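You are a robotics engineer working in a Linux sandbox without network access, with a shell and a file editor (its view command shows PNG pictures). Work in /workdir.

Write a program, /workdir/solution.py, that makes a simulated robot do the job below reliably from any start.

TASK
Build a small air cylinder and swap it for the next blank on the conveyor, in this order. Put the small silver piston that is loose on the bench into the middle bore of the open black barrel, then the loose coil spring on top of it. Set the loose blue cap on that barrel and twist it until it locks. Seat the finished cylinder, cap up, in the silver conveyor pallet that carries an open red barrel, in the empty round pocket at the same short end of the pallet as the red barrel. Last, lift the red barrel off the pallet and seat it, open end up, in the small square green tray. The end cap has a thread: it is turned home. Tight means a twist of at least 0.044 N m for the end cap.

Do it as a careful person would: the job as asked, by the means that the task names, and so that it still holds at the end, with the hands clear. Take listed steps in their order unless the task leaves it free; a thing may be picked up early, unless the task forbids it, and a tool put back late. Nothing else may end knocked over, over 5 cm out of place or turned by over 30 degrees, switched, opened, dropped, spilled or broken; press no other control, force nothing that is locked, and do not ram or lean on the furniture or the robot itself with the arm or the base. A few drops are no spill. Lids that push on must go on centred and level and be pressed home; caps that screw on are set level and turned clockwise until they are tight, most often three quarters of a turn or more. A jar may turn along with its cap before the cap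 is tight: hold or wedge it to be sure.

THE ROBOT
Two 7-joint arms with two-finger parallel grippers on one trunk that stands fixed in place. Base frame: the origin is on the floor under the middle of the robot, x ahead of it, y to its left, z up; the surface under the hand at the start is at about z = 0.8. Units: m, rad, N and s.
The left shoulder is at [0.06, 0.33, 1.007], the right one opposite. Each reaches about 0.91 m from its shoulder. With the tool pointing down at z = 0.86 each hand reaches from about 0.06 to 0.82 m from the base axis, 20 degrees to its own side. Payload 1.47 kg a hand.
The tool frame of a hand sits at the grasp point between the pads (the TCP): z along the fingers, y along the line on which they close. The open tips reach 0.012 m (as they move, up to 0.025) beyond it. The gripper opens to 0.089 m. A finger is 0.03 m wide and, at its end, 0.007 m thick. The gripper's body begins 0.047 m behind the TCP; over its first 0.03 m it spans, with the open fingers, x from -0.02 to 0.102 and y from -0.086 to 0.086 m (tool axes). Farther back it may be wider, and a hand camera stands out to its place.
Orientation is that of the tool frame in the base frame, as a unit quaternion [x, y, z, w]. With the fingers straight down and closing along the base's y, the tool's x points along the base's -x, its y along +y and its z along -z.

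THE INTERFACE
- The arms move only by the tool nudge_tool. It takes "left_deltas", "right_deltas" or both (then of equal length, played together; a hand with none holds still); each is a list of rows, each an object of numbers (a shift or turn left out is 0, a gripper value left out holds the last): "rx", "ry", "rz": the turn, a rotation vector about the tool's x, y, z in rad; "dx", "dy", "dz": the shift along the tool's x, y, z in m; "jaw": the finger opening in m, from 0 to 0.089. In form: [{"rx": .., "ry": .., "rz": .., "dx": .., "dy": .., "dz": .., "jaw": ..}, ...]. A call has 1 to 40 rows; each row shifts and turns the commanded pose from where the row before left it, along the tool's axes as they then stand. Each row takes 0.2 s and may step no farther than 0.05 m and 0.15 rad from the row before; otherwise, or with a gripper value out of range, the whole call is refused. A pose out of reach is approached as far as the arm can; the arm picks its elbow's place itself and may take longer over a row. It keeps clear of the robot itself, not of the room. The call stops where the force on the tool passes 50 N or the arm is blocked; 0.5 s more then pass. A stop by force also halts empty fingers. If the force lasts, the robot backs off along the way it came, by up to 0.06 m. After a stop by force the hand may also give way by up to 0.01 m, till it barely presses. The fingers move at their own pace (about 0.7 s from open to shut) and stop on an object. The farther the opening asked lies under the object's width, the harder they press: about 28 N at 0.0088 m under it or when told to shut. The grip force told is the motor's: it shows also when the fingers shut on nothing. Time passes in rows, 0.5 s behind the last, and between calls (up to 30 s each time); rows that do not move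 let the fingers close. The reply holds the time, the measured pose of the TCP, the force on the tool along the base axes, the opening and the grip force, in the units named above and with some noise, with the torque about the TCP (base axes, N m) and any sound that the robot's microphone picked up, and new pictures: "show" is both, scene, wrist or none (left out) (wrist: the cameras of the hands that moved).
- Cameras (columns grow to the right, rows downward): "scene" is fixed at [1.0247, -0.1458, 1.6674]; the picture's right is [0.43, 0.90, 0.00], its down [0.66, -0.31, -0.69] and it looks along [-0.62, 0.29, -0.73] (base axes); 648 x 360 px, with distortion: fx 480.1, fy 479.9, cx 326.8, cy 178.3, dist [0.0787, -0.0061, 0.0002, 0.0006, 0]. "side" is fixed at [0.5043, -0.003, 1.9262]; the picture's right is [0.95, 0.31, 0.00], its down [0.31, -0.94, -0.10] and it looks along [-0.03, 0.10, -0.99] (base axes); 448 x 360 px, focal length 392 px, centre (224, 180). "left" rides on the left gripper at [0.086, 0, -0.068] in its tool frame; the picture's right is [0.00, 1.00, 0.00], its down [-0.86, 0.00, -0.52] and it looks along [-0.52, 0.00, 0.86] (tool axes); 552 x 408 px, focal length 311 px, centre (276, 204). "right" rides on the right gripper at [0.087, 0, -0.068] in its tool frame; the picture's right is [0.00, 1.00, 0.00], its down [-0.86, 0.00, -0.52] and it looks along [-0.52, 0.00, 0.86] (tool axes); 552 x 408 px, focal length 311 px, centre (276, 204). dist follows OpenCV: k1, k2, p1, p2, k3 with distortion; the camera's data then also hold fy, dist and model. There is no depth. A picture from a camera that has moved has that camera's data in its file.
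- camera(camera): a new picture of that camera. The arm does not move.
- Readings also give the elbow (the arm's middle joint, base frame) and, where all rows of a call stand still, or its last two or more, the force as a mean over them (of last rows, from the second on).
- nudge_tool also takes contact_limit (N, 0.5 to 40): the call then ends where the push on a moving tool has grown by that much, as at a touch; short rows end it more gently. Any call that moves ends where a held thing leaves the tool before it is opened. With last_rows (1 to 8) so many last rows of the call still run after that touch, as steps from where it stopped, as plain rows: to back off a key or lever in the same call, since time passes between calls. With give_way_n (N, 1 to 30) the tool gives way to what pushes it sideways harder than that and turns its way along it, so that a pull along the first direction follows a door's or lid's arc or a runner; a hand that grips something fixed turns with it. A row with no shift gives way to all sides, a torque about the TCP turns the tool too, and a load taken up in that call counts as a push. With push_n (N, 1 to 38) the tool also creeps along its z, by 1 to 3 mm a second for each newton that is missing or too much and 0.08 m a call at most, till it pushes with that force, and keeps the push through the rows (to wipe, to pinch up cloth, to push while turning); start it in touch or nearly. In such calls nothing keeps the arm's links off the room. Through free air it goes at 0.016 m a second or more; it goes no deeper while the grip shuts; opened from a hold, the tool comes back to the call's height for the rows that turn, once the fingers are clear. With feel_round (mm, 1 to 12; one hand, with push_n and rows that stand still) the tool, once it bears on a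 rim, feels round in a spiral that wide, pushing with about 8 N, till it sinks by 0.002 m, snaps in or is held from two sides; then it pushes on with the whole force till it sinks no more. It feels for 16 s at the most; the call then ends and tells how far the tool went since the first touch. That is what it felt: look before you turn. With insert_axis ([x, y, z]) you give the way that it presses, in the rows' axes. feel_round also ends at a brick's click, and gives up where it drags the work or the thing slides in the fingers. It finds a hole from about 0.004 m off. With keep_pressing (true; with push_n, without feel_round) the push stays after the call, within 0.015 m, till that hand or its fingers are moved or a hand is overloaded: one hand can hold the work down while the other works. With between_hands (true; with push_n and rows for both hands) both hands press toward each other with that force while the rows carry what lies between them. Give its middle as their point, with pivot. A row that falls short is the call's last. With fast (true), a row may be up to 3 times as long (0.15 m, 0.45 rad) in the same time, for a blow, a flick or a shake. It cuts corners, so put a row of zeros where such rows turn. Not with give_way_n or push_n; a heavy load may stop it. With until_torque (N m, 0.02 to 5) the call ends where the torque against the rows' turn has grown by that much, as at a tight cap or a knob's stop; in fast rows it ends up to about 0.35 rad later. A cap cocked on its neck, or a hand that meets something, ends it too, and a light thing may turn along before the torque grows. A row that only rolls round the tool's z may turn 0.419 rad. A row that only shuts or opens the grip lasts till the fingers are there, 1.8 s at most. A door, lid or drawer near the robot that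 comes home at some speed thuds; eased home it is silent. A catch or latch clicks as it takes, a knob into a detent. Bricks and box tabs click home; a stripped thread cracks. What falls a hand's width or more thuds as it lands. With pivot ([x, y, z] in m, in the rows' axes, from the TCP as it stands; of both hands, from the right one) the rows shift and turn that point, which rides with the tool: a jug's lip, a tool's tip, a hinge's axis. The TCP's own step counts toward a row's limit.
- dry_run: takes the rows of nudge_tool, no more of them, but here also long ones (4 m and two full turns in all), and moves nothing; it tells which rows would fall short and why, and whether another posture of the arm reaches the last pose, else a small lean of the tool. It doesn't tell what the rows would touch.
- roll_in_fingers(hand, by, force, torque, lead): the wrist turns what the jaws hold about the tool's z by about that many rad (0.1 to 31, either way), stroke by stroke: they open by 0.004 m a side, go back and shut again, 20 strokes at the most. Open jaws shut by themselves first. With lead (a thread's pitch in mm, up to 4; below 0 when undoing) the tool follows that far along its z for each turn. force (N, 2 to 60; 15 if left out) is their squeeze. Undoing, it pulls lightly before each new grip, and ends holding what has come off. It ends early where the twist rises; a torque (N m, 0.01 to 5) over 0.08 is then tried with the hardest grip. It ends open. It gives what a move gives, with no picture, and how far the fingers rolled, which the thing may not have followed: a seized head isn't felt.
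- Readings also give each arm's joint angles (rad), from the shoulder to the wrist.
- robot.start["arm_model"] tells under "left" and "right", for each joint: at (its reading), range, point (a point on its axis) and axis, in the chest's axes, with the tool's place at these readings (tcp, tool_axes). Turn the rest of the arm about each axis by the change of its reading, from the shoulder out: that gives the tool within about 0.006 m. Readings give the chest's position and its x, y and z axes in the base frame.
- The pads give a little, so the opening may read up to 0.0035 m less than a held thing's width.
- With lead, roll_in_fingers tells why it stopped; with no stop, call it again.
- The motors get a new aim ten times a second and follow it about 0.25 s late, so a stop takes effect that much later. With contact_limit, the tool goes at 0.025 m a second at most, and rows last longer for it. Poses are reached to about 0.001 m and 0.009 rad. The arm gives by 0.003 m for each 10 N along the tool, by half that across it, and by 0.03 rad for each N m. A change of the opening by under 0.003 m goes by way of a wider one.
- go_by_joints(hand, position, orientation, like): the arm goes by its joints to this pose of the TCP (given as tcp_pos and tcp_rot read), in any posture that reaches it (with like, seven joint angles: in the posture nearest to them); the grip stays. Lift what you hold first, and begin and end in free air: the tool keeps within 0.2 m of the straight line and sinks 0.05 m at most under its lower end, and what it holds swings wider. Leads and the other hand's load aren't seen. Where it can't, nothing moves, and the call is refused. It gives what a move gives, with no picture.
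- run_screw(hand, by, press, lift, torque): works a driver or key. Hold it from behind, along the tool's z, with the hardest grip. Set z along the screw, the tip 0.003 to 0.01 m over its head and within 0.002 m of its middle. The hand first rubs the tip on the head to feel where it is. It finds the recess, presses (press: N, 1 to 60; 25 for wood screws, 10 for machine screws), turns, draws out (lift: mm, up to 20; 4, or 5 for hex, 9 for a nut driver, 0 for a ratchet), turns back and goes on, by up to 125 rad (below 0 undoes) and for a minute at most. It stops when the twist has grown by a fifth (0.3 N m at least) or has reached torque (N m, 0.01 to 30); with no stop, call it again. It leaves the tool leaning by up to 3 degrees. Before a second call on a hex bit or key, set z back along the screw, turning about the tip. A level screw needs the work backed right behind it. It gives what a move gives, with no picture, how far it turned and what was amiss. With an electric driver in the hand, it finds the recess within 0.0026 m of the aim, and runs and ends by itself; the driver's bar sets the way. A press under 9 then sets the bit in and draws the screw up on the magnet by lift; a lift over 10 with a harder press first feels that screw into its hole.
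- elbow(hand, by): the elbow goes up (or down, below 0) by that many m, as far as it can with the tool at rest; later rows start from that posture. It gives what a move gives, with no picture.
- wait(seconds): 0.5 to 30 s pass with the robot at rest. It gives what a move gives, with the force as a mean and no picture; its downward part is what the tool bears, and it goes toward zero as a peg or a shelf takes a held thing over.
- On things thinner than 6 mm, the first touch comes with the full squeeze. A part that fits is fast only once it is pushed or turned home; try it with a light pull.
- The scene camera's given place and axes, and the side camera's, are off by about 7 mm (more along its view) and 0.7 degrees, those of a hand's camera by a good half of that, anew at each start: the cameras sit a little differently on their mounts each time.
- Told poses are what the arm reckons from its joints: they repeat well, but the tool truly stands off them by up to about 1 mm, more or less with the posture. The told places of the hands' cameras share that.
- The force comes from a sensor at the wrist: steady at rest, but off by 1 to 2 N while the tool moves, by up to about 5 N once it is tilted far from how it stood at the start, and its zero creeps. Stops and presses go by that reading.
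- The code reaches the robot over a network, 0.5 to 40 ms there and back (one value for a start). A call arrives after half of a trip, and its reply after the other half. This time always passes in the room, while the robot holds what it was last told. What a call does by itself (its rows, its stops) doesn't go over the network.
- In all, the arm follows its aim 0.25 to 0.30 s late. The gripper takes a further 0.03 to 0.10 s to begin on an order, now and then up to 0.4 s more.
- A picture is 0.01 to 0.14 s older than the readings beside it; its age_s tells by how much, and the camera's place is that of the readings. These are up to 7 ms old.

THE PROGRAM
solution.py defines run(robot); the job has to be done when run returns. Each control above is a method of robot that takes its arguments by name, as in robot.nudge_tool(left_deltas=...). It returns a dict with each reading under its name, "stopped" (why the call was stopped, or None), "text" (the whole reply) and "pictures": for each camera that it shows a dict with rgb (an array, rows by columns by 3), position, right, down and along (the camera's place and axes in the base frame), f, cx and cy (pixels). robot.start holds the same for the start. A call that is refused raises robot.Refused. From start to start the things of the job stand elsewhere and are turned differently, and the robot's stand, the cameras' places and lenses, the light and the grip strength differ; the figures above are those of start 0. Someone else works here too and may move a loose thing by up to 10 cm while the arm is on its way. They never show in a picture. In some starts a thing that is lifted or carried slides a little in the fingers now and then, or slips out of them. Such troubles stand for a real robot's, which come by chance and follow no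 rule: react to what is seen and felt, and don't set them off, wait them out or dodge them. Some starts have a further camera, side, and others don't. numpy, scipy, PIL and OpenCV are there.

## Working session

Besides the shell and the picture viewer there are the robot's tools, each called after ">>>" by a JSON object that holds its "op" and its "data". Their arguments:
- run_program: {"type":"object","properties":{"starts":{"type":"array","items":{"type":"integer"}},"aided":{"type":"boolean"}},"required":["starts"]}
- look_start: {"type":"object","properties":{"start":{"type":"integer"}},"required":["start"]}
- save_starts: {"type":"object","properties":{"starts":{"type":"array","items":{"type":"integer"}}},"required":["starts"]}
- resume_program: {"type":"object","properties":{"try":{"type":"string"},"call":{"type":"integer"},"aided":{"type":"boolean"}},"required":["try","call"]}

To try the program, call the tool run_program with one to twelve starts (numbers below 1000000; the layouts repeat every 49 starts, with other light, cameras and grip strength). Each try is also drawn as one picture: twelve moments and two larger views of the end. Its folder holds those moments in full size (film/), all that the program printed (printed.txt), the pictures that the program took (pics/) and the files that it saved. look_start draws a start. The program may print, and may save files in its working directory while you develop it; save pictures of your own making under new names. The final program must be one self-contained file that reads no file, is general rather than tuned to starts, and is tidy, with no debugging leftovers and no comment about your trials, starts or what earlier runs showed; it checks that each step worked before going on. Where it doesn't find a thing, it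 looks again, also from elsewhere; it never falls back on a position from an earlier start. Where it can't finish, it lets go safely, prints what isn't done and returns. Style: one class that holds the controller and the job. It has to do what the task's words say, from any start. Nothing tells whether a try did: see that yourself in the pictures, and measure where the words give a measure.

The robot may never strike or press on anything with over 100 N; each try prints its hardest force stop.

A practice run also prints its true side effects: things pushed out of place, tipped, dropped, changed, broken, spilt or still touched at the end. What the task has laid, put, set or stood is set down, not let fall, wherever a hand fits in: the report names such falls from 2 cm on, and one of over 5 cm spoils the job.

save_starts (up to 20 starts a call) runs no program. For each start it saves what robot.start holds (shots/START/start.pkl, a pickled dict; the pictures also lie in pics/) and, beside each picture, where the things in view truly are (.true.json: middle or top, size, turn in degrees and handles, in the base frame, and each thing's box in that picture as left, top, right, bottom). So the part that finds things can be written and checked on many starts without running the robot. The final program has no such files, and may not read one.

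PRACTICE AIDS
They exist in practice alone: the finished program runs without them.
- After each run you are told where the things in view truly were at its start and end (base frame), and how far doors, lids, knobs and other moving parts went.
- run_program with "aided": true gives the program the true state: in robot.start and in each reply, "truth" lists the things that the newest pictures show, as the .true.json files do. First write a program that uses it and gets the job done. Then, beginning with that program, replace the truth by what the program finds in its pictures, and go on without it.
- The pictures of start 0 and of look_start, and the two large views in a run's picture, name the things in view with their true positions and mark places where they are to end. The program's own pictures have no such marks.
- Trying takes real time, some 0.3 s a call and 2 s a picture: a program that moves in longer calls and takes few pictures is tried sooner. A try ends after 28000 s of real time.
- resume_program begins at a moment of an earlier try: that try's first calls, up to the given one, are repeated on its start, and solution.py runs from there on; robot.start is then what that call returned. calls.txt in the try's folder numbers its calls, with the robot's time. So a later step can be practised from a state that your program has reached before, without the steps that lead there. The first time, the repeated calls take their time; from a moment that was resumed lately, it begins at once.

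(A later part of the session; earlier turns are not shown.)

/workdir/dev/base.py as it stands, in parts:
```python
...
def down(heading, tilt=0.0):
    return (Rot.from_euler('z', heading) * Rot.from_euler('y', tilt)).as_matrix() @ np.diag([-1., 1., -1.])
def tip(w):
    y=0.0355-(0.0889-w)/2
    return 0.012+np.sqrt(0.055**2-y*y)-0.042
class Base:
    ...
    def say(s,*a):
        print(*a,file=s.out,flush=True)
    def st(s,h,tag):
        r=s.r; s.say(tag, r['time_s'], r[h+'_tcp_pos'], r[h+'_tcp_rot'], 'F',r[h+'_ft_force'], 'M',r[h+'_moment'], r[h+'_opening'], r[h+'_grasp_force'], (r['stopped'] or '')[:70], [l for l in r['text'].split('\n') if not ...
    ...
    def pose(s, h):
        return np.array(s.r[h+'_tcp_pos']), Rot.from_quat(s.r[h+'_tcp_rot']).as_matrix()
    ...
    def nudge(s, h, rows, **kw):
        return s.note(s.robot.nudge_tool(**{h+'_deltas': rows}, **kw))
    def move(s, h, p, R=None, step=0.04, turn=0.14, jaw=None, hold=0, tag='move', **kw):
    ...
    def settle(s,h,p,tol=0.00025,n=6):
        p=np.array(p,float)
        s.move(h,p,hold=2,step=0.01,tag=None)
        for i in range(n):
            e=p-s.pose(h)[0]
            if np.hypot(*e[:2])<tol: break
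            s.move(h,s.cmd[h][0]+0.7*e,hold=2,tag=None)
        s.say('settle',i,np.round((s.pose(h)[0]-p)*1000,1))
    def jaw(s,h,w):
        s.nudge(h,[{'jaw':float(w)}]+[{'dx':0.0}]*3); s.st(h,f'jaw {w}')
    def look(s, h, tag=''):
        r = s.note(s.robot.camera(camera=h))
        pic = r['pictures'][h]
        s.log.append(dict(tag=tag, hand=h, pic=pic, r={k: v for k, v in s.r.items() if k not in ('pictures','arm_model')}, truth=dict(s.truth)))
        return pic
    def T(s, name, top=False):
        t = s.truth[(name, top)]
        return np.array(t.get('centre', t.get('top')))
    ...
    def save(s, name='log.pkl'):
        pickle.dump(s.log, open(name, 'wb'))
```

>>> {"op": "run_program", "data": {"starts": [0,2,3], "aided": true}}

```text
start 0: the program ran to its end; ended at 39 s after 39 calls; force stops 0; side effects: none; picture: runs/010_start0/film.png
truly, at the start (base frame, m): small piston middle [0.444, -0.192, 0.811], turned 26.0 degrees; barrel black top [0.367, -0.074, 0.802], turned -153.0 degrees; coil spring middle [0.277, -0.046, 0.808], turned -3.0 degrees; narrow-bore barrel middle [0.367, -0.074, 0.812], turned -116.0 degrees; pallet 07 front left pocket top [0.711, 0.274, 0.965], turned -90.0 degrees; wide-bore barrel middle [0.711, 0.208, 0.977], turned -80.0 degrees; green sample tray top [0.518, -0.033, 0.804], turned 141.0 degrees; end cap middle [0.319, -0.2, 0.804], turned -90.0 degrees; relay module middle [0.489, -0.125, 0.821], turned -78.0 degrees; green sample tray middle [0.518, -0.033, 0.805], turned 141.0 degrees
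truly, at the end (base frame, m): small piston middle [0.444, -0.192, 0.811], turned 26.0 degrees; barrel black top [0.375, -0.063, 0.802], turned 162.0 degrees; coil spring middle [0.277, -0.046, 0.808], turned -3.0 degrees; narrow-bore barrel middle [0.375, -0.063, 0.812], turned -161.0 degrees; pallet 07 front left pocket top [0.711, 0.274, 0.965], turned -90.0 degrees; wide-bore barrel middle [0.711, 0.208, 0.977], turned -80.0 degrees; green sample tray top [0.518, -0.033, 0.804], turned 141.0 degrees; end cap middle [0.376, -0.064, 0.828], turned -109.0 degrees; relay module middle [0.489, -0.125, 0.821], turned -78.0 degrees; green sample tray middle [0.518, -0.033, 0.805], turned 141.0 degrees; left data plug middle [0.714, 0.011, 0.856], turned -90.0 degrees; right data plug front screw middle [0.703, -0.345, 0.864], turned to 0.0 degrees (shut 0.0, open 720.0)
truly, parts that move: belt start button slides from 0 (shut) to 3 (open) mm: -0 at the start, -0 to -0 on the way, -0 at the end; belt stop button slides from 0 (shut) to 3 (open) mm: -0 at the start, -0 to -0 on the way, -0 at the end; main switch turns from 0 (shut) to 90 (open) degrees: 90 at the start, 90 to 90 on the way, 90 at the end; right data plug front screw turns from 0 (shut) to 720 (open) degrees: 0 at the start, 0 to 0 on the way, 0 at the end; cap feed button slides from 0 (shut) to 3 (open) mm: -0 at the start, -0 to -0 on the way, -0 at the end; left data plug front screw turns from 0 (shut) to 720 (open) degrees: 0 at the start, 0 to 0 on the way, 0 at the end; breaker box door turns from 0 (shut) to 100 (open) degrees: 0 at the start, 0 to 0 on the way, 0 at the end

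start 2: the program ran to its end; ended at 37 s after 39 calls; force stops 0; side effects: none; picture: runs/010_start2/film.png
truly, at the start (base frame, m): small piston middle [0.439, 0.017, 0.811], turned 80.0 degrees; barrel black top [0.416, -0.062, 0.802], turned 36.0 degrees; coil spring middle [0.336, -0.036, 0.808], turned -86.0 degrees; narrow-bore barrel middle [0.416, -0.062, 0.812], turned 73.0 degrees; pallet 07 front left pocket top [0.711, 0.274, 0.965], turned -90.0 degrees; wide-bore barrel middle [0.711, 0.208, 0.977], turned -80.0 degrees; green sample tray top [0.553, -0.208, 0.804], turned -36.0 degrees; end cap middle [0.389, -0.2, 0.804], turned -90.0 degrees
truly, at the end (base frame, m): small piston middle [0.439, 0.017, 0.811], turned 80.0 degrees; barrel black top [0.433, -0.049, 0.802], turned -4.0 degrees; coil spring middle [0.336, -0.036, 0.808], turned -86.0 degrees; narrow-bore barrel middle [0.433, -0.049, 0.812], turned 33.0 degrees; pallet 07 front left pocket top [0.711, 0.274, 0.965], turned -90.0 degrees; wide-bore barrel middle [0.711, 0.208, 0.977], turned -80.0 degrees; green sample tray top [0.553, -0.208, 0.804], turned -36.0 degrees; end cap middle [0.433, -0.049, 0.825], turned -156.0 degrees; relay module middle [0.559, -0.125, 0.821], turned -78.0 degrees; green sample tray middle [0.553, -0.208, 0.805], turned -36.0 degrees; left data plug front screw middle [0.69, 0.011, 0.864], turned to 0.0 degrees (shut 0.0, open 720.0); left data plug middle [0.714, 0.011, 0.856], turned -90.0 degrees; belt start button middle [0.555, -0.445, 0.854], slid to -0.0 (shut 0.0, open 0.003); left data cable middle [0.76, 0.008, 0.651]; right data plug middle [0.727, -0.345, 0.856], turned -90.0 degrees; main switch middle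 [0.622, -0.453, 0.861], turned to 90.0 degrees (shut 0.0, open 90.0)
truly, parts that move: belt start button slides from 0 (shut) to 3 (open) mm: -0 at the start, -0 to -0 on the way, -0 at the end; belt stop button slides from 0 (shut) to 3 (open) mm: -0 at the start, -0 to -0 on the way, -0 at the end; main switch turns from 0 (shut) to 90 (open) degrees: 90 at the start, 90 to 90 on the way, 90 at the end; left data plug front screw turns from 0 (shut) to 720 (open) degrees: 0 at the start, 0 to 0 on the way, 0 at the end; cap feed button slides from 0 (shut) to 3 (open) mm: -0 at the start, -0 to -0 on the way, -0 at the end

start 3: the program ran to its end; ended at 36 s after 39 calls; force stops 0; side effects: none; picture: runs/010_start3/film.png
truly, at the start (base frame, m): small piston middle [0.535, -0.057, 0.811], turned -7.0 degrees; barrel black top [0.425, 0.002, 0.802], turned -27.0 degrees; coil spring middle [0.373, 0.028, 0.808], turned -106.0 degrees; narrow-bore barrel middle [0.425, 0.002, 0.812], turned 10.0 degrees; pallet 07 front left pocket top [0.761, 0.274, 0.965], turned -90.0 degrees; wide-bore barrel middle [0.761, 0.208, 0.977], turned -80.0 degrees; green sample tray top [0.631, -0.143, 0.804], turned -57.0 degrees; end cap middle [0.48, -0.111, 0.804], turned -90.0 degrees
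truly, at the end (base frame, m): small piston middle [0.535, -0.057, 0.811], turned -7.0 degrees; barrel black top [0.447, 0.014, 0.802], turned -62.0 degrees; coil spring middle [0.373, 0.028, 0.808], turned -106.0 degrees; narrow-bore barrel middle [0.447, 0.014, 0.812], turned -25.0 degrees; pallet 07 front left pocket top [0.761, 0.274, 0.965], turned -90.0 degrees; wide-bore barrel middle [0.761, 0.208, 0.977], turned -80.0 degrees; green sample tray top [0.631, -0.143, 0.804], turned -57.0 degrees; end cap middle [0.447, 0.014, 0.825], turned -107.0 degrees; relay module middle [0.65, -0.036, 0.821], turned -78.0 degrees; green sample tray middle [0.631, -0.143, 0.805], turned -57.0 degrees; left data plug front screw middle [0.74, 0.011, 0.864], turned to 0.0 degrees (shut 0.0, open 720.0); breaker box door middle [0.311, -0.084, 0.65], turned to 0.0 degrees (shut 0.0, open 100.0); left data plug middle [0.764, 0.011, 0.856], turned -90.0 degrees; workpiece pallet middle [0.817, 0.241, 0.951], turned -90.0 degrees; left data cable middle [0.81, 0.008, 0.651]
truly, parts that move: left data plug front screw turns from 0 (shut) to 720 (open) degrees: 0 at the start, 0 to 0 on the way, 0 at the end; breaker box door turns from 0 (shut) to 100 (open) degrees: 0 at the start, 0 to 0 on the way, 0 at the end; belt start button slides from 0 (shut) to 3 (open) mm: -0 at the start, -0 to -0 on the way, -0 at the end; right data plug front screw turns from 0 (shut) to 720 (open) degrees: 0 at the start, 0 to 0 on the way, 0 at the end
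```

```bash
cd /workdir; for s in 0 2 3; do echo == $s; grep -vE "^(move|settle)" runs/010_start$s/say.txt | sed -E 's/\[[-0-9.]+, [-0-9.]+, [-0-9.]+, [-0-9.]+\]//; s/stopped in//; s/\(right hand\)//' | cut -c1-175; done
```

```text
== 0
jaw 0.028 8.6 [0.3186, -0.1999, 0.8282]  F [-0.1, -0.1, 0.2] M [0.02, -0.01, 0.0] 0.0396 27.4  
     rel -94.0 cap [0.367, -0.074, 0.859] 0 bar [0.367, -0.074, 0.812] -116.0
     rel -56.0 cap [0.367, -0.073, 0.833] 0 bar [0.367, -0.074, 0.812] -116.0
on 20.5 [0.3676, -0.074, 0.853]  F [-0.1, 0.0, 0.6] M [0.02, -0.03, 0.0] 0.0396 27.4  row 7 : the force on the tool changed by as muc 
     rel -56.0 cap [0.368, -0.074, 0.829] 0 bar [0.367, -0.074, 0.812] -116.0
push 12 22.2 [0.3688, -0.0726, 0.8525]  F [-1.6, -1.7, 10.9] M [-0.06, -0.12, -0.01] 0.0396 28.4  
     rel -56.0 cap [0.37, -0.072, 0.828] 1 bar [0.368, -0.073, 0.812] -116.0
turn 0.02 23.2 [0.3686, -0.0722, 0.8521]  F [-0.5, -0.1, 1.0] M [0.03, 0.0, 0.01] 0.0396 28.0  row 3 : the torque grew by the amount asked; th 
     rel -56.0 cap [0.369, -0.072, 0.828] 4 bar [0.368, -0.073, 0.812] -117.0
turn 0.03 24.3 [0.3695, -0.0711, 0.8521]  F [0.0, -0.2, 1.1] M [0.04, 0.01, 0.0] 0.0396 28.0  row 3 : the torque grew by the amount asked; th 
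     rel -56.0 cap [0.37, -0.071, 0.828] 4 bar [0.368, -0.072, 0.812] -119.0
turn 0.03 25.3 [0.3704, -0.0703, 0.8522]  F [-0.4, -0.2, 1.5] M [0.02, -0.02, 0.0] 0.0396 28.3  row 3 : the torque grew by the amount asked; th 
     rel -56.0 cap [0.371, -0.069, 0.828] 4 bar [0.369, -0.071, 0.812] -121.0
turn 0.05 26.6 [0.3713, -0.0692, 0.8521]  F [-0.5, -0.1, 0.9] M [-0.01, -0.04, 0.0] 0.0396 28.1  row 4 : the torque grew by the amount asked; th 
     rel -55.0 cap [0.372, -0.068, 0.828] 4 bar [0.37, -0.069, 0.812] -125.0
turn 0.08 28.6 [0.3725, -0.0665, 0.852]  F [-0.3, -0.5, 1.8] M [-0.01, 0.0, 0.0] 0.0396 27.6  row 6 : the torque grew by the amount asked; th 
     rel -57.0 cap [0.374, -0.066, 0.828] 4 bar [0.372, -0.066, 0.812] -132.0
turn 0.12 32.8 [0.3759, -0.0637, 0.8519]  F [-1.5, -0.5, 12.4] M [-0.06, -0.09, 0.01] 0.0396 27.5  
     rel -63.0 cap [0.377, -0.063, 0.828] 4 bar [0.374, -0.063, 0.812] -146.0
turn 0.2 35.9 [0.3759, -0.0639, 0.8519]  F [1.3, 0.3, 11.4] M [-0.01, -0.05, 0.01] 0.0396 27.5  
     rel -68.0 cap [0.377, -0.064, 0.828] 4 bar [0.375, -0.063, 0.812] -161.0
jaw 0.05 38.3 [0.3757, -0.0639, 0.8521]  F [0.0, 0.1, 0.0] M [-0.01, 0.0, 0.0] 0.0504 0.0  
     rel -68.0 cap [0.376, -0.064, 0.828] 5 bar [0.375, -0.063, 0.812] -161.0
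== 2
jaw 0.028 8.8 [0.3892, -0.2, 0.8287]  F [0.1, -0.1, 0.0] M [0.01, 0.01, 0.0] 0.0395 26.1  
     rel -43.0 cap [0.416, -0.062, 0.859] 0 bar [0.416, -0.062, 0.812] 73.0
     rel -70.0 cap [0.416, -0.062, 0.833] 0 bar [0.416, -0.062, 0.812] 73.0
on 21.5 [0.4164, -0.0616, 0.85]  F [0.0, -0.5, 0.5] M [0.03, 0.0, -0.01] 0.0395 25.1  row 12 : the force on the tool changed by as mu 
     rel -70.0 cap [0.416, -0.062, 0.826] 0 bar [0.416, -0.062, 0.813] 73.0
push 20 23.1 [0.418, -0.0604, 0.8481]  F [-5.0, -2.9, 19.6] M [-0.08, 0.16, -0.01] 0.0395 26.0  
     rel -68.0 cap [0.418, -0.061, 0.825] 0 bar [0.418, -0.061, 0.812] 74.0
turn 0.02 23.9 [0.418, -0.0607, 0.8482]  F [-0.1, -1.0, 1.5] M [0.02, 0.0, -0.01] 0.0395 26.0  row 2 : the torque grew by the amount asked; th 
     rel -68.0 cap [0.418, -0.061, 0.826] 0 bar [0.418, -0.061, 0.812] 74.0
turn 0.03 24.9 [0.4193, -0.0596, 0.8482]  F [-0.2, -0.8, 1.1] M [0.03, 0.02, 0.0] 0.0395 25.8  row 3 : the torque grew by the amount asked; th 
     rel -69.0 cap [0.419, -0.06, 0.825] 0 bar [0.419, -0.06, 0.812] 73.0
turn 0.03 26.0 [0.4205, -0.0584, 0.8481]  F [-0.3, -0.7, 1.6] M [0.0, 0.03, -0.01] 0.0395 25.9  row 3 : the torque grew by the amount asked; th 
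     rel -69.0 cap [0.421, -0.058, 0.825] 0 bar [0.421, -0.058, 0.812] 70.0
turn 0.05 27.2 [0.4223, -0.0568, 0.8479]  F [-0.1, -0.9, 1.3] M [0.05, 0.03, -0.01] 0.0395 25.6  row 4 : the torque grew by the amount asked; th 
     rel -69.0 cap [0.422, -0.057, 0.825] 0 bar [0.422, -0.057, 0.812] 67.0
turn 0.08 28.7 [0.4244, -0.0544, 0.8476]  F [-0.5, -1.0, 1.4] M [0.09, -0.02, 0.0] 0.0395 25.4  row 4 : the torque grew by the amount asked; th 
     rel -69.0 cap [0.425, -0.054, 0.825] 0 bar [0.425, -0.054, 0.813] 62.0
turn 0.12 30.6 [0.428, -0.052, 0.8477]  F [-0.2, -0.3, 0.3] M [0.0, 0.02, 0.0] 0.0395 26.6  row 5 : the torque grew by the amount asked; th 
     rel -69.0 cap [0.428, -0.051, 0.826] 0 bar [0.428, -0.051, 0.813] 53.0
turn 0.2 34.0 [0.4327, -0.0489, 0.8474]  F [-0.8, -2.0, 20.6] M [0.0, 0.07, 0.08] 0.0395 26.4  
     rel -69.0 cap [0.433, -0.048, 0.825] 0 bar [0.433, -0.048, 0.812] 33.0
jaw 0.05 36.5 [0.4326, -0.0492, 0.8477]  F [0.0, -0.3, -0.2] M [0.04, 0.0, 0.0] 0.0497 0.1  
     rel -69.0 cap [0.433, -0.049, 0.825] 0 bar [0.433, -0.049, 0.812] 33.0
== 3
jaw 0.028 8.6 [0.48, -0.1105, 0.8287]  F [-0.1, 0.0, 0.0] M [0.01, -0.01, 0.0] 0.0395 22.2  
     rel -100.0 cap [0.425, 0.002, 0.859] 0 bar [0.425, 0.002, 0.812] 10.0
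     rel -83.0 cap [0.425, 0.002, 0.834] 0 bar [0.425, 0.002, 0.812] 10.0
on 20.9 [0.425, 0.0021, 0.8498]  F [0.2, 0.2, 0.6] M [-0.04, 0.02, 0.0] 0.0395 21.8  row 11 : the force on the tool changed by as mu 
     rel -83.0 cap [0.425, 0.002, 0.826] 0 bar [0.425, 0.002, 0.813] 10.0
push 30 22.5 [0.4278, 0.004, 0.847]  F [-5.7, -6.6, 28.8] M [-0.36, 0.18, -0.01] 0.0395 22.0  
     rel -80.0 cap [0.428, 0.004, 0.825] 0 bar [0.428, 0.004, 0.812] 10.0
turn 0.02 23.4 [0.4283, 0.0045, 0.8474]  F [0.0, 0.0, 1.0] M [-0.02, 0.03, 0.0] 0.0392 21.8  row 2 : the torque grew by the amount asked; th 
     rel -80.0 cap [0.428, 0.005, 0.826] 0 bar [0.428, 0.005, 0.813] 10.0
turn 0.03 24.7 [0.4303, 0.0056, 0.8481]  F [-0.7, -0.7, 2.6] M [-0.12, 0.05, -0.01] 0.0392 22.2  row 4 : the torque grew by the amount asked; th 
     rel -80.0 cap [0.43, 0.006, 0.826] 0 bar [0.43, 0.005, 0.813] 6.0
turn 0.03 25.9 [0.4331, 0.0068, 0.8484]  F [-0.5, 0.3, 2.9] M [-0.07, 0.1, -0.02] 0.0392 22.0  row 4 : the torque grew by the amount asked; th 
     rel -80.0 cap [0.433, 0.007, 0.827] 0 bar [0.433, 0.007, 0.812] 3.0
turn 0.05 27.3 [0.4361, 0.0085, 0.8485]  F [-1.0, -0.4, 3.2] M [-0.07, 0.06, -0.01] 0.0392 22.2  row 4 : the torque grew by the amount asked; th 
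     rel -82.0 cap [0.436, 0.009, 0.827] 1 bar [0.436, 0.009, 0.812] -1.0
turn 0.08 28.7 [0.4391, 0.01, 0.8482]  F [-1.7, -0.9, 4.9] M [-0.1, 0.12, -0.02] 0.0392 21.4  row 4 : the torque grew by the amount asked; th 
     rel -81.0 cap [0.439, 0.01, 0.827] 1 bar [0.439, 0.01, 0.813] -7.0
turn 0.12 30.2 [0.4424, 0.012, 0.8486]  F [-1.0, -0.2, 3.0] M [-0.07, 0.1, -0.01] 0.0392 21.6  row 5 : the torque grew by the amount asked; th 
     rel -82.0 cap [0.443, 0.012, 0.827] 1 bar [0.442, 0.012, 0.812] -12.0
turn 0.2 33.3 [0.4474, 0.014, 0.8475]  F [-1.3, -0.8, 3.8] M [-0.09, 0.1, 0.0] 0.0395 21.5  row 9 : the torque grew by the amount asked; th 
     rel -82.0 cap [0.448, 0.014, 0.826] 0 bar [0.448, 0.015, 0.813] -26.0
jaw 0.05 35.4 [0.4476, 0.0141, 0.8477]  F [0.2, 0.1, 0.0] M [-0.01, 0.03, -0.01] 0.0496 0.0  
     rel -82.0 cap [0.447, 0.014, 0.825] 0 bar [0.447, 0.014, 0.812] -25.0
```

```bash
cd /workdir; cat > dev/e8.py <<'E'
def run(robot):
    b = Base(robot); h='right'; Z=np.array([0,0,1.])
    def rel():
        c,k=b.truth[('end cap',False)],b.truth[('narrow-bore barrel',False)]
        b.say('     rel',(c['yaw']-k['yaw'])%120-120,'cap',c['centre'],c['tilt'],'bar',k['centre'],k['yaw'])
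        return c['yaw']-k['yaw']
    try:
        B=b.T('narrow-bore barrel'); 
        want,F,mode={367:(-66,20,'top'),416:(-80,20,'top'),425:(-72,20,'rim')}[int(round(B[0]*1000))]
        c=b.T('end cap'); c[2]=0.8
        for i in range(2):
            b.move(h,c+0.1*Z,down(-0.5),jaw=0.05); b.look(h); c=b.T('end cap'); c[2]=0.8
        b.settle(h,c+(0.0045+tip(0.04))*Z,n=1)
        b.jaw(h,0.028)
        b.move(h,b.cmd[h][0]+0.06*Z,hold=2)
        for i in range(2):
            B=b.T('narrow-bore barrel'); B[2]=0.8
            b.move(h,B+(0.06+tip(0.04))*Z,hold=2); b.look(h)
        d=(want-rel()+60)%120-60
        b.move(h,B+(0.034+tip(0.04))*Z,down(-0.5+np.radians(d)),hold=2)
        b.settle(h,B+(0.034+tip(0.04))*Z,n=2)
        b.move(h,b.cmd[h][0]-0.012*Z,step=0.001,contact_limit=3,tag='on'); b.look(h,'on'); rel()
        b.jaw(h,0.05); p=b.pose(h)[0]
        b.move(h,p+0.01*Z); b.look(h,'on'); rel()
        b.jaw(h,0.022)
        b.move(h,b.cmd[h][0]-0.012*Z,step=0.001,contact_limit=2,tag='touch top'); p=b.pose(h)[0]
        if mode=='rim':
            b.move(h,p+0.003*Z); b.jaw(h,0.048); b.move(h,p-0.0033*Z); b.jaw(h,0.028); p=b.pose(h)[0]
        for tq,n in ((0.02,8),(0.03,8),(0.04,8),(0.04,8),(0.05,8),(0.06,8),(0.08,8),(0.1,8),(0.13,8),(0.03,-8),(0.05,-8),(0.07,-8),(0.03,-8),(0.1,-8),(0.03,-8)):
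            b.move(h,p,tag=None)
            b.nudge(h,[{'dz':0.0}]*6+[{'rz':0.035*np.sign(n)}]*abs(n),push_n=F,until_torque=tq); b.st(h,f'turn {tq} {n}')
            b.cmd[h]=b.pose(h)
            b.look(h,'turn'); rel()
        b.jaw(h,0.05); b.cmd[h]=b.pose(h); b.move(h,b.cmd[h][0]+0.06*Z); b.look(h,'after'); rel()
    finally:
        b.save()
E
cat dev/base.py dev/e8.py > solution.py
```

```text
(no output)
```

>>> {"op": "run_program", "data": {"starts": [0,2,3], "aided": true}}

```text
start 0: the program ran to its end; ended at 82 s after 69 calls; force stops 0; side effects: none; picture: runs/011_start0/film.png
truly, at the start (base frame, m): small piston middle [0.444, -0.192, 0.811], turned 26.0 degrees; barrel black top [0.367, -0.074, 0.802], turned -153.0 degrees; coil spring middle [0.277, -0.046, 0.808], turned -3.0 degrees; narrow-bore barrel middle [0.367, -0.074, 0.812], turned -116.0 degrees; pallet 07 front left pocket top [0.711, 0.274, 0.965], turned -90.0 degrees; wide-bore barrel middle [0.711, 0.208, 0.977], turned -80.0 degrees; green sample tray top [0.518, -0.033, 0.804], turned 141.0 degrees; end cap middle [0.319, -0.2, 0.804], turned -90.0 degrees; relay module middle [0.489, -0.125, 0.821], turned -78.0 degrees; green sample tray middle [0.518, -0.033, 0.805], turned 141.0 degrees
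truly, at the end (base frame, m): small piston middle [0.444, -0.192, 0.811], turned 26.0 degrees; barrel black top [0.368, -0.073, 0.802], turned -168.0 degrees; coil spring middle [0.277, -0.046, 0.808], turned -3.0 degrees; narrow-bore barrel middle [0.368, -0.073, 0.812], turned -131.0 degrees; pallet 07 front left pocket top [0.711, 0.274, 0.965], turned -90.0 degrees; wide-bore barrel middle [0.711, 0.208, 0.977], turned -80.0 degrees; green sample tray top [0.518, -0.033, 0.804], turned 141.0 degrees; end cap middle [0.368, -0.073, 0.825], turned -98.0 degrees; relay module middle [0.489, -0.125, 0.821], turned -78.0 degrees; green sample tray middle [0.518, -0.033, 0.805], turned 141.0 degrees; left data plug middle [0.714, 0.011, 0.856], turned -90.0 degrees; right data plug front screw middle [0.703, -0.345, 0.864], turned to 0.0 degrees (shut 0.0, open 720.0)
truly, parts that move: belt start button slides from 0 (shut) to 3 (open) mm: -0 at the start, -0 to -0 on the way, -0 at the end; belt stop button slides from 0 (shut) to 3 (open) mm: -0 at the start, -0 to -0 on the way, -0 at the end; main switch turns from 0 (shut) to 90 (open) degrees: 90 at the start, 90 to 90 on the way, 90 at the end; right data plug front screw turns from 0 (shut) to 720 (open) degrees: 0 at the start, 0 to 0 on the way, 0 at the end; cap feed button slides from 0 (shut) to 3 (open) mm: -0 at the start, -0 to -0 on the way, -0 at the end; left data plug front screw turns from 0 (shut) to 720 (open) degrees: 0 at the start, 0 to 0 on the way, 0 at the end

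start 2: the program ran to its end; ended at 84 s after 70 calls; force stops 0; side effects: none; picture: runs/011_start2/film.png
truly, at the start (base frame, m): small piston middle [0.439, 0.017, 0.811], turned 80.0 degrees; barrel black top [0.416, -0.062, 0.802], turned 36.0 degrees; coil spring middle [0.336, -0.036, 0.808], turned -86.0 degrees; narrow-bore barrel middle [0.416, -0.062, 0.812], turned 73.0 degrees; pallet 07 front left pocket top [0.711, 0.274, 0.965], turned -90.0 degrees; wide-bore barrel middle [0.711, 0.208, 0.977], turned -80.0 degrees; green sample tray top [0.553, -0.208, 0.804], turned -36.0 degrees; end cap middle [0.389, -0.2, 0.804], turned -90.0 degrees
truly, at the end (base frame, m): small piston middle [0.439, 0.017, 0.811], turned 80.0 degrees; barrel black top [0.42, -0.054, 0.802], turned 21.0 degrees; coil spring middle [0.336, -0.036, 0.808], turned -86.0 degrees; narrow-bore barrel middle [0.42, -0.054, 0.812], turned 58.0 degrees; pallet 07 front left pocket top [0.711, 0.274, 0.965], turned -90.0 degrees; wide-bore barrel middle [0.711, 0.208, 0.977], turned -80.0 degrees; green sample tray top [0.553, -0.208, 0.804], turned -36.0 degrees; end cap middle [0.42, -0.054, 0.825], turned -168.0 degrees; relay module middle [0.559, -0.125, 0.821], turned -78.0 degrees; green sample tray middle [0.553, -0.208, 0.805], turned -36.0 degrees; left data plug front screw middle [0.69, 0.011, 0.864], turned to 0.0 degrees (shut 0.0, open 720.0); left data plug middle [0.714, 0.011, 0.856], turned -90.0 degrees; belt start button middle [0.555, -0.445, 0.854], slid to -0.0 (shut 0.0, open 0.003); right data plug middle [0.727, -0.345, 0.856], turned -90.0 degrees; left data cable middle [0.76, 0.008, 0.651]; main switch middle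 [0.622, -0.453, 0.861], turned to 90.0 degrees (shut 0.0, open 90.0)
truly, parts that move: belt start button slides from 0 (shut) to 3 (open) mm: -0 at the start, -0 to -0 on the way, -0 at the end; belt stop button slides from 0 (shut) to 3 (open) mm: -0 at the start, -0 to -0 on the way, -0 at the end; main switch turns from 0 (shut) to 90 (open) degrees: 90 at the start, 90 to 90 on the way, 90 at the end; left data plug front screw turns from 0 (shut) to 720 (open) degrees: 0 at the start, 0 to 0 on the way, 0 at the end; cap feed button slides from 0 (shut) to 3 (open) mm: -0 at the start, -0 to -0 on the way, -0 at the end

start 3: the program ran to its end; ended at 88 s after 73 calls; force stops 0; side effects: none; picture: runs/011_start3/film.png
truly, at the start (base frame, m): small piston middle [0.535, -0.057, 0.811], turned -7.0 degrees; barrel black top [0.425, 0.002, 0.802], turned -27.0 degrees; coil spring middle [0.373, 0.028, 0.808], turned -106.0 degrees; narrow-bore barrel middle [0.425, 0.002, 0.812], turned 10.0 degrees; pallet 07 front left pocket top [0.761, 0.274, 0.965], turned -90.0 degrees; wide-bore barrel middle [0.761, 0.208, 0.977], turned -80.0 degrees; green sample tray top [0.631, -0.143, 0.804], turned -57.0 degrees; end cap middle [0.48, -0.111, 0.804], turned -90.0 degrees
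truly, at the end (base frame, m): small piston middle [0.535, -0.057, 0.811], turned -7.0 degrees; barrel black top [0.429, 0.01, 0.802], turned -39.0 degrees; coil spring middle [0.373, 0.028, 0.808], turned -106.0 degrees; narrow-bore barrel middle [0.429, 0.01, 0.812], turned -2.0 degrees; pallet 07 front left pocket top [0.761, 0.274, 0.965], turned -90.0 degrees; wide-bore barrel middle [0.761, 0.208, 0.977], turned -80.0 degrees; green sample tray top [0.631, -0.143, 0.804], turned -57.0 degrees; end cap middle [0.429, 0.01, 0.825], turned -92.0 degrees; relay module middle [0.65, -0.036, 0.821], turned -78.0 degrees; green sample tray middle [0.631, -0.143, 0.805], turned -57.0 degrees; breaker box door middle [0.311, -0.084, 0.65], turned to 0.0 degrees (shut 0.0, open 100.0); left data plug front screw middle [0.74, 0.011, 0.864], turned to 0.0 degrees (shut 0.0, open 720.0); left data plug middle [0.764, 0.011, 0.856], turned -90.0 degrees
truly, parts that move: left data plug front screw turns from 0 (shut) to 720 (open) degrees: 0 at the start, 0 to 0 on the way, 0 at the end; breaker box door turns from 0 (shut) to 100 (open) degrees: 0 at the start, 0 to 0 on the way, 0 at the end; belt start button slides from 0 (shut) to 3 (open) mm: -0 at the start, -0 to -0 on the way, -0 at the end; right data plug front screw turns from 0 (shut) to 720 (open) degrees: 0 at the start, 0 to 0 on the way, 0 at the end
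```

```bash
cd /workdir; for s in 0 2 3; do echo == $s; grep -vE "^(move|settle|jaw)" runs/011_start$s/say.txt | sed -E 's/\[[-0-9.]+, [-0-9.]+, [-0-9.]+, [-0-9.]+\]//; s/stopped in//; s/\(right hand\).*//; s/M \[[-0-9.]+, [-0-9.]+,/Mz[/; s/\] 0.0[0-9]+ [0-9.]+/]/' | tr '\n' '#' | sed 's/# *rel/ rel/g' | tr '#' '\n' | cut -c1-190; done
```

```text
== 0
     rel -94.0 cap [0.367, -0.074, 0.859] 0 bar [0.367, -0.074, 0.812] -116.0
on 18.7 [0.367, -0.0739, 0.8498]  F [-0.1, 0.0, 0.2] Mz[ 0.0]  row 12  rel -66.0 cap [0.367, -0.074, 0.825] 0 bar [0.367, -0.074, 0.813] -116.0 rel -66.0 cap [0.367, -0.074, 0.825] 0 bar [0.
touch top 24.8 [0.3668, -0.0738, 0.8546]  F [0.0, -0.3, 0.4] Mz[ 0.0]  row 7 
turn 0.02 8 29.7 [0.3696, -0.0717, 0.8541]  F [-3.2, -2.1, 20.8] Mz[ 0.01]   rel -81.0 cap [0.37, -0.071, 0.825] 0 bar [0.37, -0.071, 0.812] -117.0
turn 0.03 8 34.6 [0.3685, -0.0727, 0.8545]  F [-0.8, -0.9, 2.8] Mz[ -0.01]  row 14  rel -96.0 cap [0.369, -0.072, 0.825] 0 bar [0.369, -0.072, 0.812] -118.0
turn 0.04 8 40.4 [0.3694, -0.071, 0.8536]  F [-0.9, -3.1, 21.0] Mz[ 0.0]   rel -109.0 cap [0.371, -0.07, 0.825] 1 bar [0.371, -0.07, 0.812] -121.0
turn 0.04 8 43.5 [0.3683, -0.0718, 0.8544]  F [0.1, 0.6, 2.5] Mz[ 0.0]  row 9  rel -111.0 cap [0.37, -0.071, 0.825] 1 bar [0.37, -0.071, 0.813] -122.0
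turn 0.05 8 46.4 [0.3686, -0.073, 0.8545]  F [-0.8, -0.4, 3.0] Mz[ -0.01]  row 8  rel -111.0 cap [0.37, -0.072, 0.825] 0 bar [0.37, -0.072, 0.812] -123.0
turn 0.06 8 49.4 [0.3691, -0.0722, 0.8542]  F [-0.6, -0.1, 3.5] Mz[ -0.01]  row 8  rel -111.0 cap [0.37, -0.072, 0.825] 0 bar [0.37, -0.072, 0.812] -124.0
turn 0.08 8 52.4 [0.3693, -0.0719, 0.8544]  F [-0.8, -0.5, 3.1] Mz[ 0.0]  row 9  rel -110.0 cap [0.371, -0.071, 0.825] 0 bar [0.371, -0.071, 0.812] -125.0
turn 0.1 8 55.4 [0.3688, -0.0721, 0.8544]  F [-0.7, -0.5, 3.3] Mz[ -0.01]  row 9  rel -111.0 cap [0.37, -0.072, 0.825] 0 bar [0.37, -0.072, 0.812] -126.0
turn 0.13 8 59.3 [0.3699, -0.0722, 0.8543]  F [-0.6, -0.7, 2.7] Mz[ 0.0]  row 11  rel -111.0 cap [0.371, -0.072, 0.825] 0 bar [0.371, -0.072, 0.812] -132.0
turn 0.03 -8 62.2 [0.3685, -0.0722, 0.8542]  F [-0.7, -1.0, 2.9] Mz[ 0.01]  row 8  rel -109.0 cap [0.369, -0.072, 0.825] 0 bar [0.369, -0.072, 0.812] -133.0
turn 0.05 -8 65.1 [0.3689, -0.0719, 0.8544]  F [-0.2, 0.0, 2.2] Mz[ -0.01]  row 8  rel -107.0 cap [0.37, -0.072, 0.825] 0 bar [0.37, -0.072, 0.812] -134.0
turn 0.07 -8 68.3 [0.3683, -0.0724, 0.8543]  F [-0.4, -0.4, 2.4] Mz[ -0.01]  row 9  rel -105.0 cap [0.369, -0.072, 0.825] 0 bar [0.369, -0.072, 0.812] -133.0
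turn 0.03 -8 71.2 [0.3691, -0.0724, 0.8544]  F [-0.4, -1.0, 2.0] Mz[ 0.0]  row 8  rel -103.0 cap [0.37, -0.072, 0.825] 0 bar [0.37, -0.072, 0.812] -134.0
turn 0.1 -8 75.8 [0.37, -0.071, 0.8541]  F [-1.4, -2.7, 20.3] Mz[ -0.02]   rel -89.0 cap [0.371, -0.07, 0.825] 1 bar [0.371, -0.07, 0.812] -132.0
turn 0.03 -8 78.7 [0.3689, -0.0723, 0.8547]  F [-0.1, 0.8, 2.9] Mz[ -0.01]  row 8  rel -89.0 cap [0.37, -0.07, 0.825] 1 bar [0.37, -0.07, 0.813] -132.0 rel -87.0 cap [0.368, -0.073, 0.825] 0
== 2
     rel -43.0 cap [0.416, -0.062, 0.859] 0 bar [0.416, -0.062, 0.812] 73.0
on 20.4 [0.4156, -0.0622, 0.8496]  F [0.1, -0.1, 0.4] Mz[ 0.0]  row 13  rel -79.0 cap [0.416, -0.062, 0.825] 0 bar [0.416, -0.062, 0.812] 73.0 rel -79.0 cap [0.416, -0.062, 0.825] 0 bar [0.4
touch top 26.6 [0.4158, -0.062, 0.8547]  F [0.1, -0.3, 0.8] Mz[ -0.01]  row 7 
turn 0.02 8 31.1 [0.418, -0.0599, 0.8543]  F [-2.9, -3.0, 20.5] Mz[ 0.0]   rel -95.0 cap [0.418, -0.06, 0.825] 0 bar [0.418, -0.06, 0.812] 73.0
turn 0.03 8 35.8 [0.4175, -0.0601, 0.8547]  F [-0.3, -0.8, 1.9] Mz[ 0.0]  row 14  rel -110.0 cap [0.418, -0.06, 0.825] 0 bar [0.418, -0.06, 0.812] 73.0
turn 0.04 8 40.0 [0.4178, -0.0604, 0.8545]  F [-0.9, -1.0, 2.4] Mz[ -0.01]  row 11  rel -118.0 cap [0.418, -0.06, 0.825] 0 bar [0.418, -0.06, 0.812] 73.0
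turn 0.04 8 43.1 [0.4183, -0.0607, 0.8544]  F [-0.6, -0.5, 1.8] Mz[ 0.0]  row 9  rel -2.0 cap [0.419, -0.06, 0.825] 0 bar [0.419, -0.06, 0.812] 73.0
turn 0.05 8 46.3 [0.418, -0.06, 0.8545]  F [-0.5, -1.1, 1.9] Mz[ 0.0]  row 9  rel -4.0 cap [0.42, -0.058, 0.825] 0 bar [0.42, -0.058, 0.812] 72.0
turn 0.06 8 49.2 [0.4182, -0.0602, 0.8545]  F [-0.5, -0.7, 1.8] Mz[ -0.01]  row 8  rel -5.0 cap [0.421, -0.057, 0.825] 0 bar [0.421, -0.057, 0.812] 72.0
turn 0.08 8 52.1 [0.4185, -0.0594, 0.8546]  F [-0.6, -0.8, 1.9] Mz[ -0.01]  row 9  rel -4.0 cap [0.423, -0.056, 0.825] 0 bar [0.423, -0.056, 0.812] 70.0
turn 0.1 8 55.2 [0.4178, -0.0606, 0.8544]  F [-1.0, -0.8, 2.9] Mz[ -0.01]  row 9  rel -4.0 cap [0.423, -0.057, 0.825] 0 bar [0.423, -0.057, 0.812] 67.0
turn 0.13 8 61.0 [0.4203, -0.0594, 0.8545]  F [-1.0, -0.8, 3.0] Mz[ -0.01]  row 14  rel -4.0 cap [0.426, -0.056, 0.825] 0 bar [0.426, -0.056, 0.812] 54.0
turn 0.03 -8 64.2 [0.4186, -0.0603, 0.8546]  F [-0.7, -1.1, 3.0] Mz[ 0.0]  row 8  rel -3.0 cap [0.424, -0.057, 0.825] 0 bar [0.424, -0.057, 0.812] 54.0
turn 0.05 -8 67.1 [0.4187, -0.0602, 0.8547]  F [-0.5, -0.9, 2.9] Mz[ 0.0]  row 9  rel -2.0 cap [0.425, -0.057, 0.825] 0 bar [0.425, -0.057, 0.812] 53.0
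turn 0.07 -8 70.3 [0.4186, -0.0601, 0.8545]  F [0.0, -0.2, 3.3] Mz[ 0.0]  row 9  rel -119.0 cap [0.425, -0.056, 0.825] 0 bar [0.425, -0.056, 0.812] 53.0
turn 0.03 -8 73.1 [0.4183, -0.0606, 0.8547]  F [-0.4, -0.9, 2.7] Mz[ 0.0]  row 8  rel -118.0 cap [0.424, -0.057, 0.825] 0 bar [0.424, -0.057, 0.812] 52.0
turn 0.1 -8 78.5 [0.4197, -0.0588, 0.8544]  F [-1.2, -2.9, 20.1] Mz[ -0.01]   rel -107.0 cap [0.426, -0.054, 0.825] 1 bar [0.426, -0.054, 0.812] 57.0
turn 0.03 -8 81.5 [0.4172, -0.0602, 0.8551]  F [0.4, -0.5, 2.5] Mz[ 0.01]  row 9  rel -105.0 cap [0.423, -0.055, 0.825] 1 bar [0.423, -0.055, 0.813] 57.0 rel -106.0 cap [0.42, -0.054, 0.825]
== 3
     rel -100.0 cap [0.426, 0.002, 0.858] 0 bar [0.425, 0.002, 0.812] 10.0
on 18.0 [0.4253, 0.0026, 0.8532]  F [0.1, 0.0, 0.2] Mz[ 0.0]  row 8  rel -72.0 cap [0.426, 0.003, 0.829] 1 bar [0.425, 0.002, 0.812] 10.0 rel -71.0 cap [0.426, 0.003, 0.828] 4 bar [0.425, 0.
touch top 24.3 [0.4252, 0.0025, 0.8582]  F [0.0, 0.2, 0.8] Mz[ 0.0]  row 8 
turn 0.02 8 34.4 [0.4283, 0.0043, 0.8533]  F [-0.6, -1.1, 20.1] Mz[ -0.01]   rel -85.0 cap [0.428, 0.003, 0.825] 2 bar [0.428, 0.003, 0.813] 8.0
turn 0.03 8 39.0 [0.4263, 0.0025, 0.8536]  F [1.1, -0.1, 19.6] Mz[ 0.02]   rel -102.0 cap [0.426, 0.002, 0.825] 2 bar [0.426, 0.002, 0.813] 9.0
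turn 0.04 8 43.2 [0.4252, 0.0014, 0.8535]  F [1.6, 0.5, 19.5] Mz[ 0.02]   rel -116.0 cap [0.424, 0.001, 0.825] 2 bar [0.425, 0.001, 0.813] 7.0
turn 0.04 8 46.0 [0.4246, 0.0009, 0.8539]  F [-0.6, -0.2, 2.0] Mz[ -0.01]  row 8  rel -116.0 cap [0.423, 0.0, 0.825] 2 bar [0.423, 0.0, 0.813] 7.0
turn 0.05 8 49.4 [0.4273, 0.0042, 0.8542]  F [-0.7, -0.6, 1.9] Mz[ 0.0]  row 8  rel -116.0 cap [0.427, 0.004, 0.825] 0 bar [0.427, 0.004, 0.812] 6.0
turn 0.06 8 52.4 [0.4276, 0.0037, 0.8546]  F [-0.6, -0.4, 1.6] Mz[ -0.01]  row 8  rel -115.0 cap [0.428, 0.005, 0.825] 0 bar [0.428, 0.005, 0.812] 4.0
turn 0.08 8 55.3 [0.4274, 0.0038, 0.8541]  F [-0.6, -0.4, 1.6] Mz[ -0.01]  row 8  rel -116.0 cap [0.428, 0.005, 0.825] 0 bar [0.428, 0.005, 0.812] 3.0
turn 0.1 8 58.6 [0.4284, 0.0044, 0.8543]  F [-0.5, -0.5, 1.6] Mz[ 0.0]  row 9  rel -116.0 cap [0.43, 0.006, 0.825] 0 bar [0.43, 0.006, 0.812] -1.0
turn 0.13 8 63.2 [0.4288, 0.0043, 0.8544]  F [-0.6, -0.3, 1.7] Mz[ -0.01]  row 13  rel -116.0 cap [0.431, 0.006, 0.825] 0 bar [0.431, 0.006, 0.812] -11.0
turn 0.03 -8 66.1 [0.4277, 0.0028, 0.8543]  F [-0.6, -0.5, 2.1] Mz[ 0.0]  row 8  rel -115.0 cap [0.429, 0.005, 0.825] 0 bar [0.429, 0.005, 0.812] -11.0
turn 0.05 -8 69.0 [0.4275, 0.004, 0.8543]  F [-1.0, -0.5, 2.5] Mz[ -0.01]  row 8  rel -114.0 cap [0.429, 0.007, 0.825] 0 bar [0.429, 0.007, 0.812] -11.0
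turn 0.07 -8 73.9 [0.4281, 0.0049, 0.8535]  F [-2.6, -3.1, 21.0] Mz[ -0.02]   rel -104.0 cap [0.43, 0.009, 0.825] 1 bar [0.43, 0.009, 0.812] -6.0
turn 0.03 -8 76.8 [0.4265, 0.0034, 0.8544]  F [0.0, 0.1, 2.2] Mz[ -0.01]  row 8  rel -102.0 cap [0.43, 0.008, 0.825] 1 bar [0.43, 0.008, 0.813] -7.0
turn 0.1 -8 82.2 [0.4281, 0.0037, 0.8529]  F [-2.2, -3.6, 19.7] Mz[ -0.01]   rel -91.0 cap [0.431, 0.01, 0.825] 1 bar [0.431, 0.011, 0.812] -3.0
turn 0.03 -8 85.1 [0.4276, 0.004, 0.8543]  F [0.3, 0.1, 2.6] Mz[ -0.01]  row 8  rel -89.0 cap [0.431, 0.01, 0.826] 1 bar [0.431, 0.011, 0.813] -4.0 rel -90.0 cap [0.429, 0.01, 0.825] 0 bar [
```

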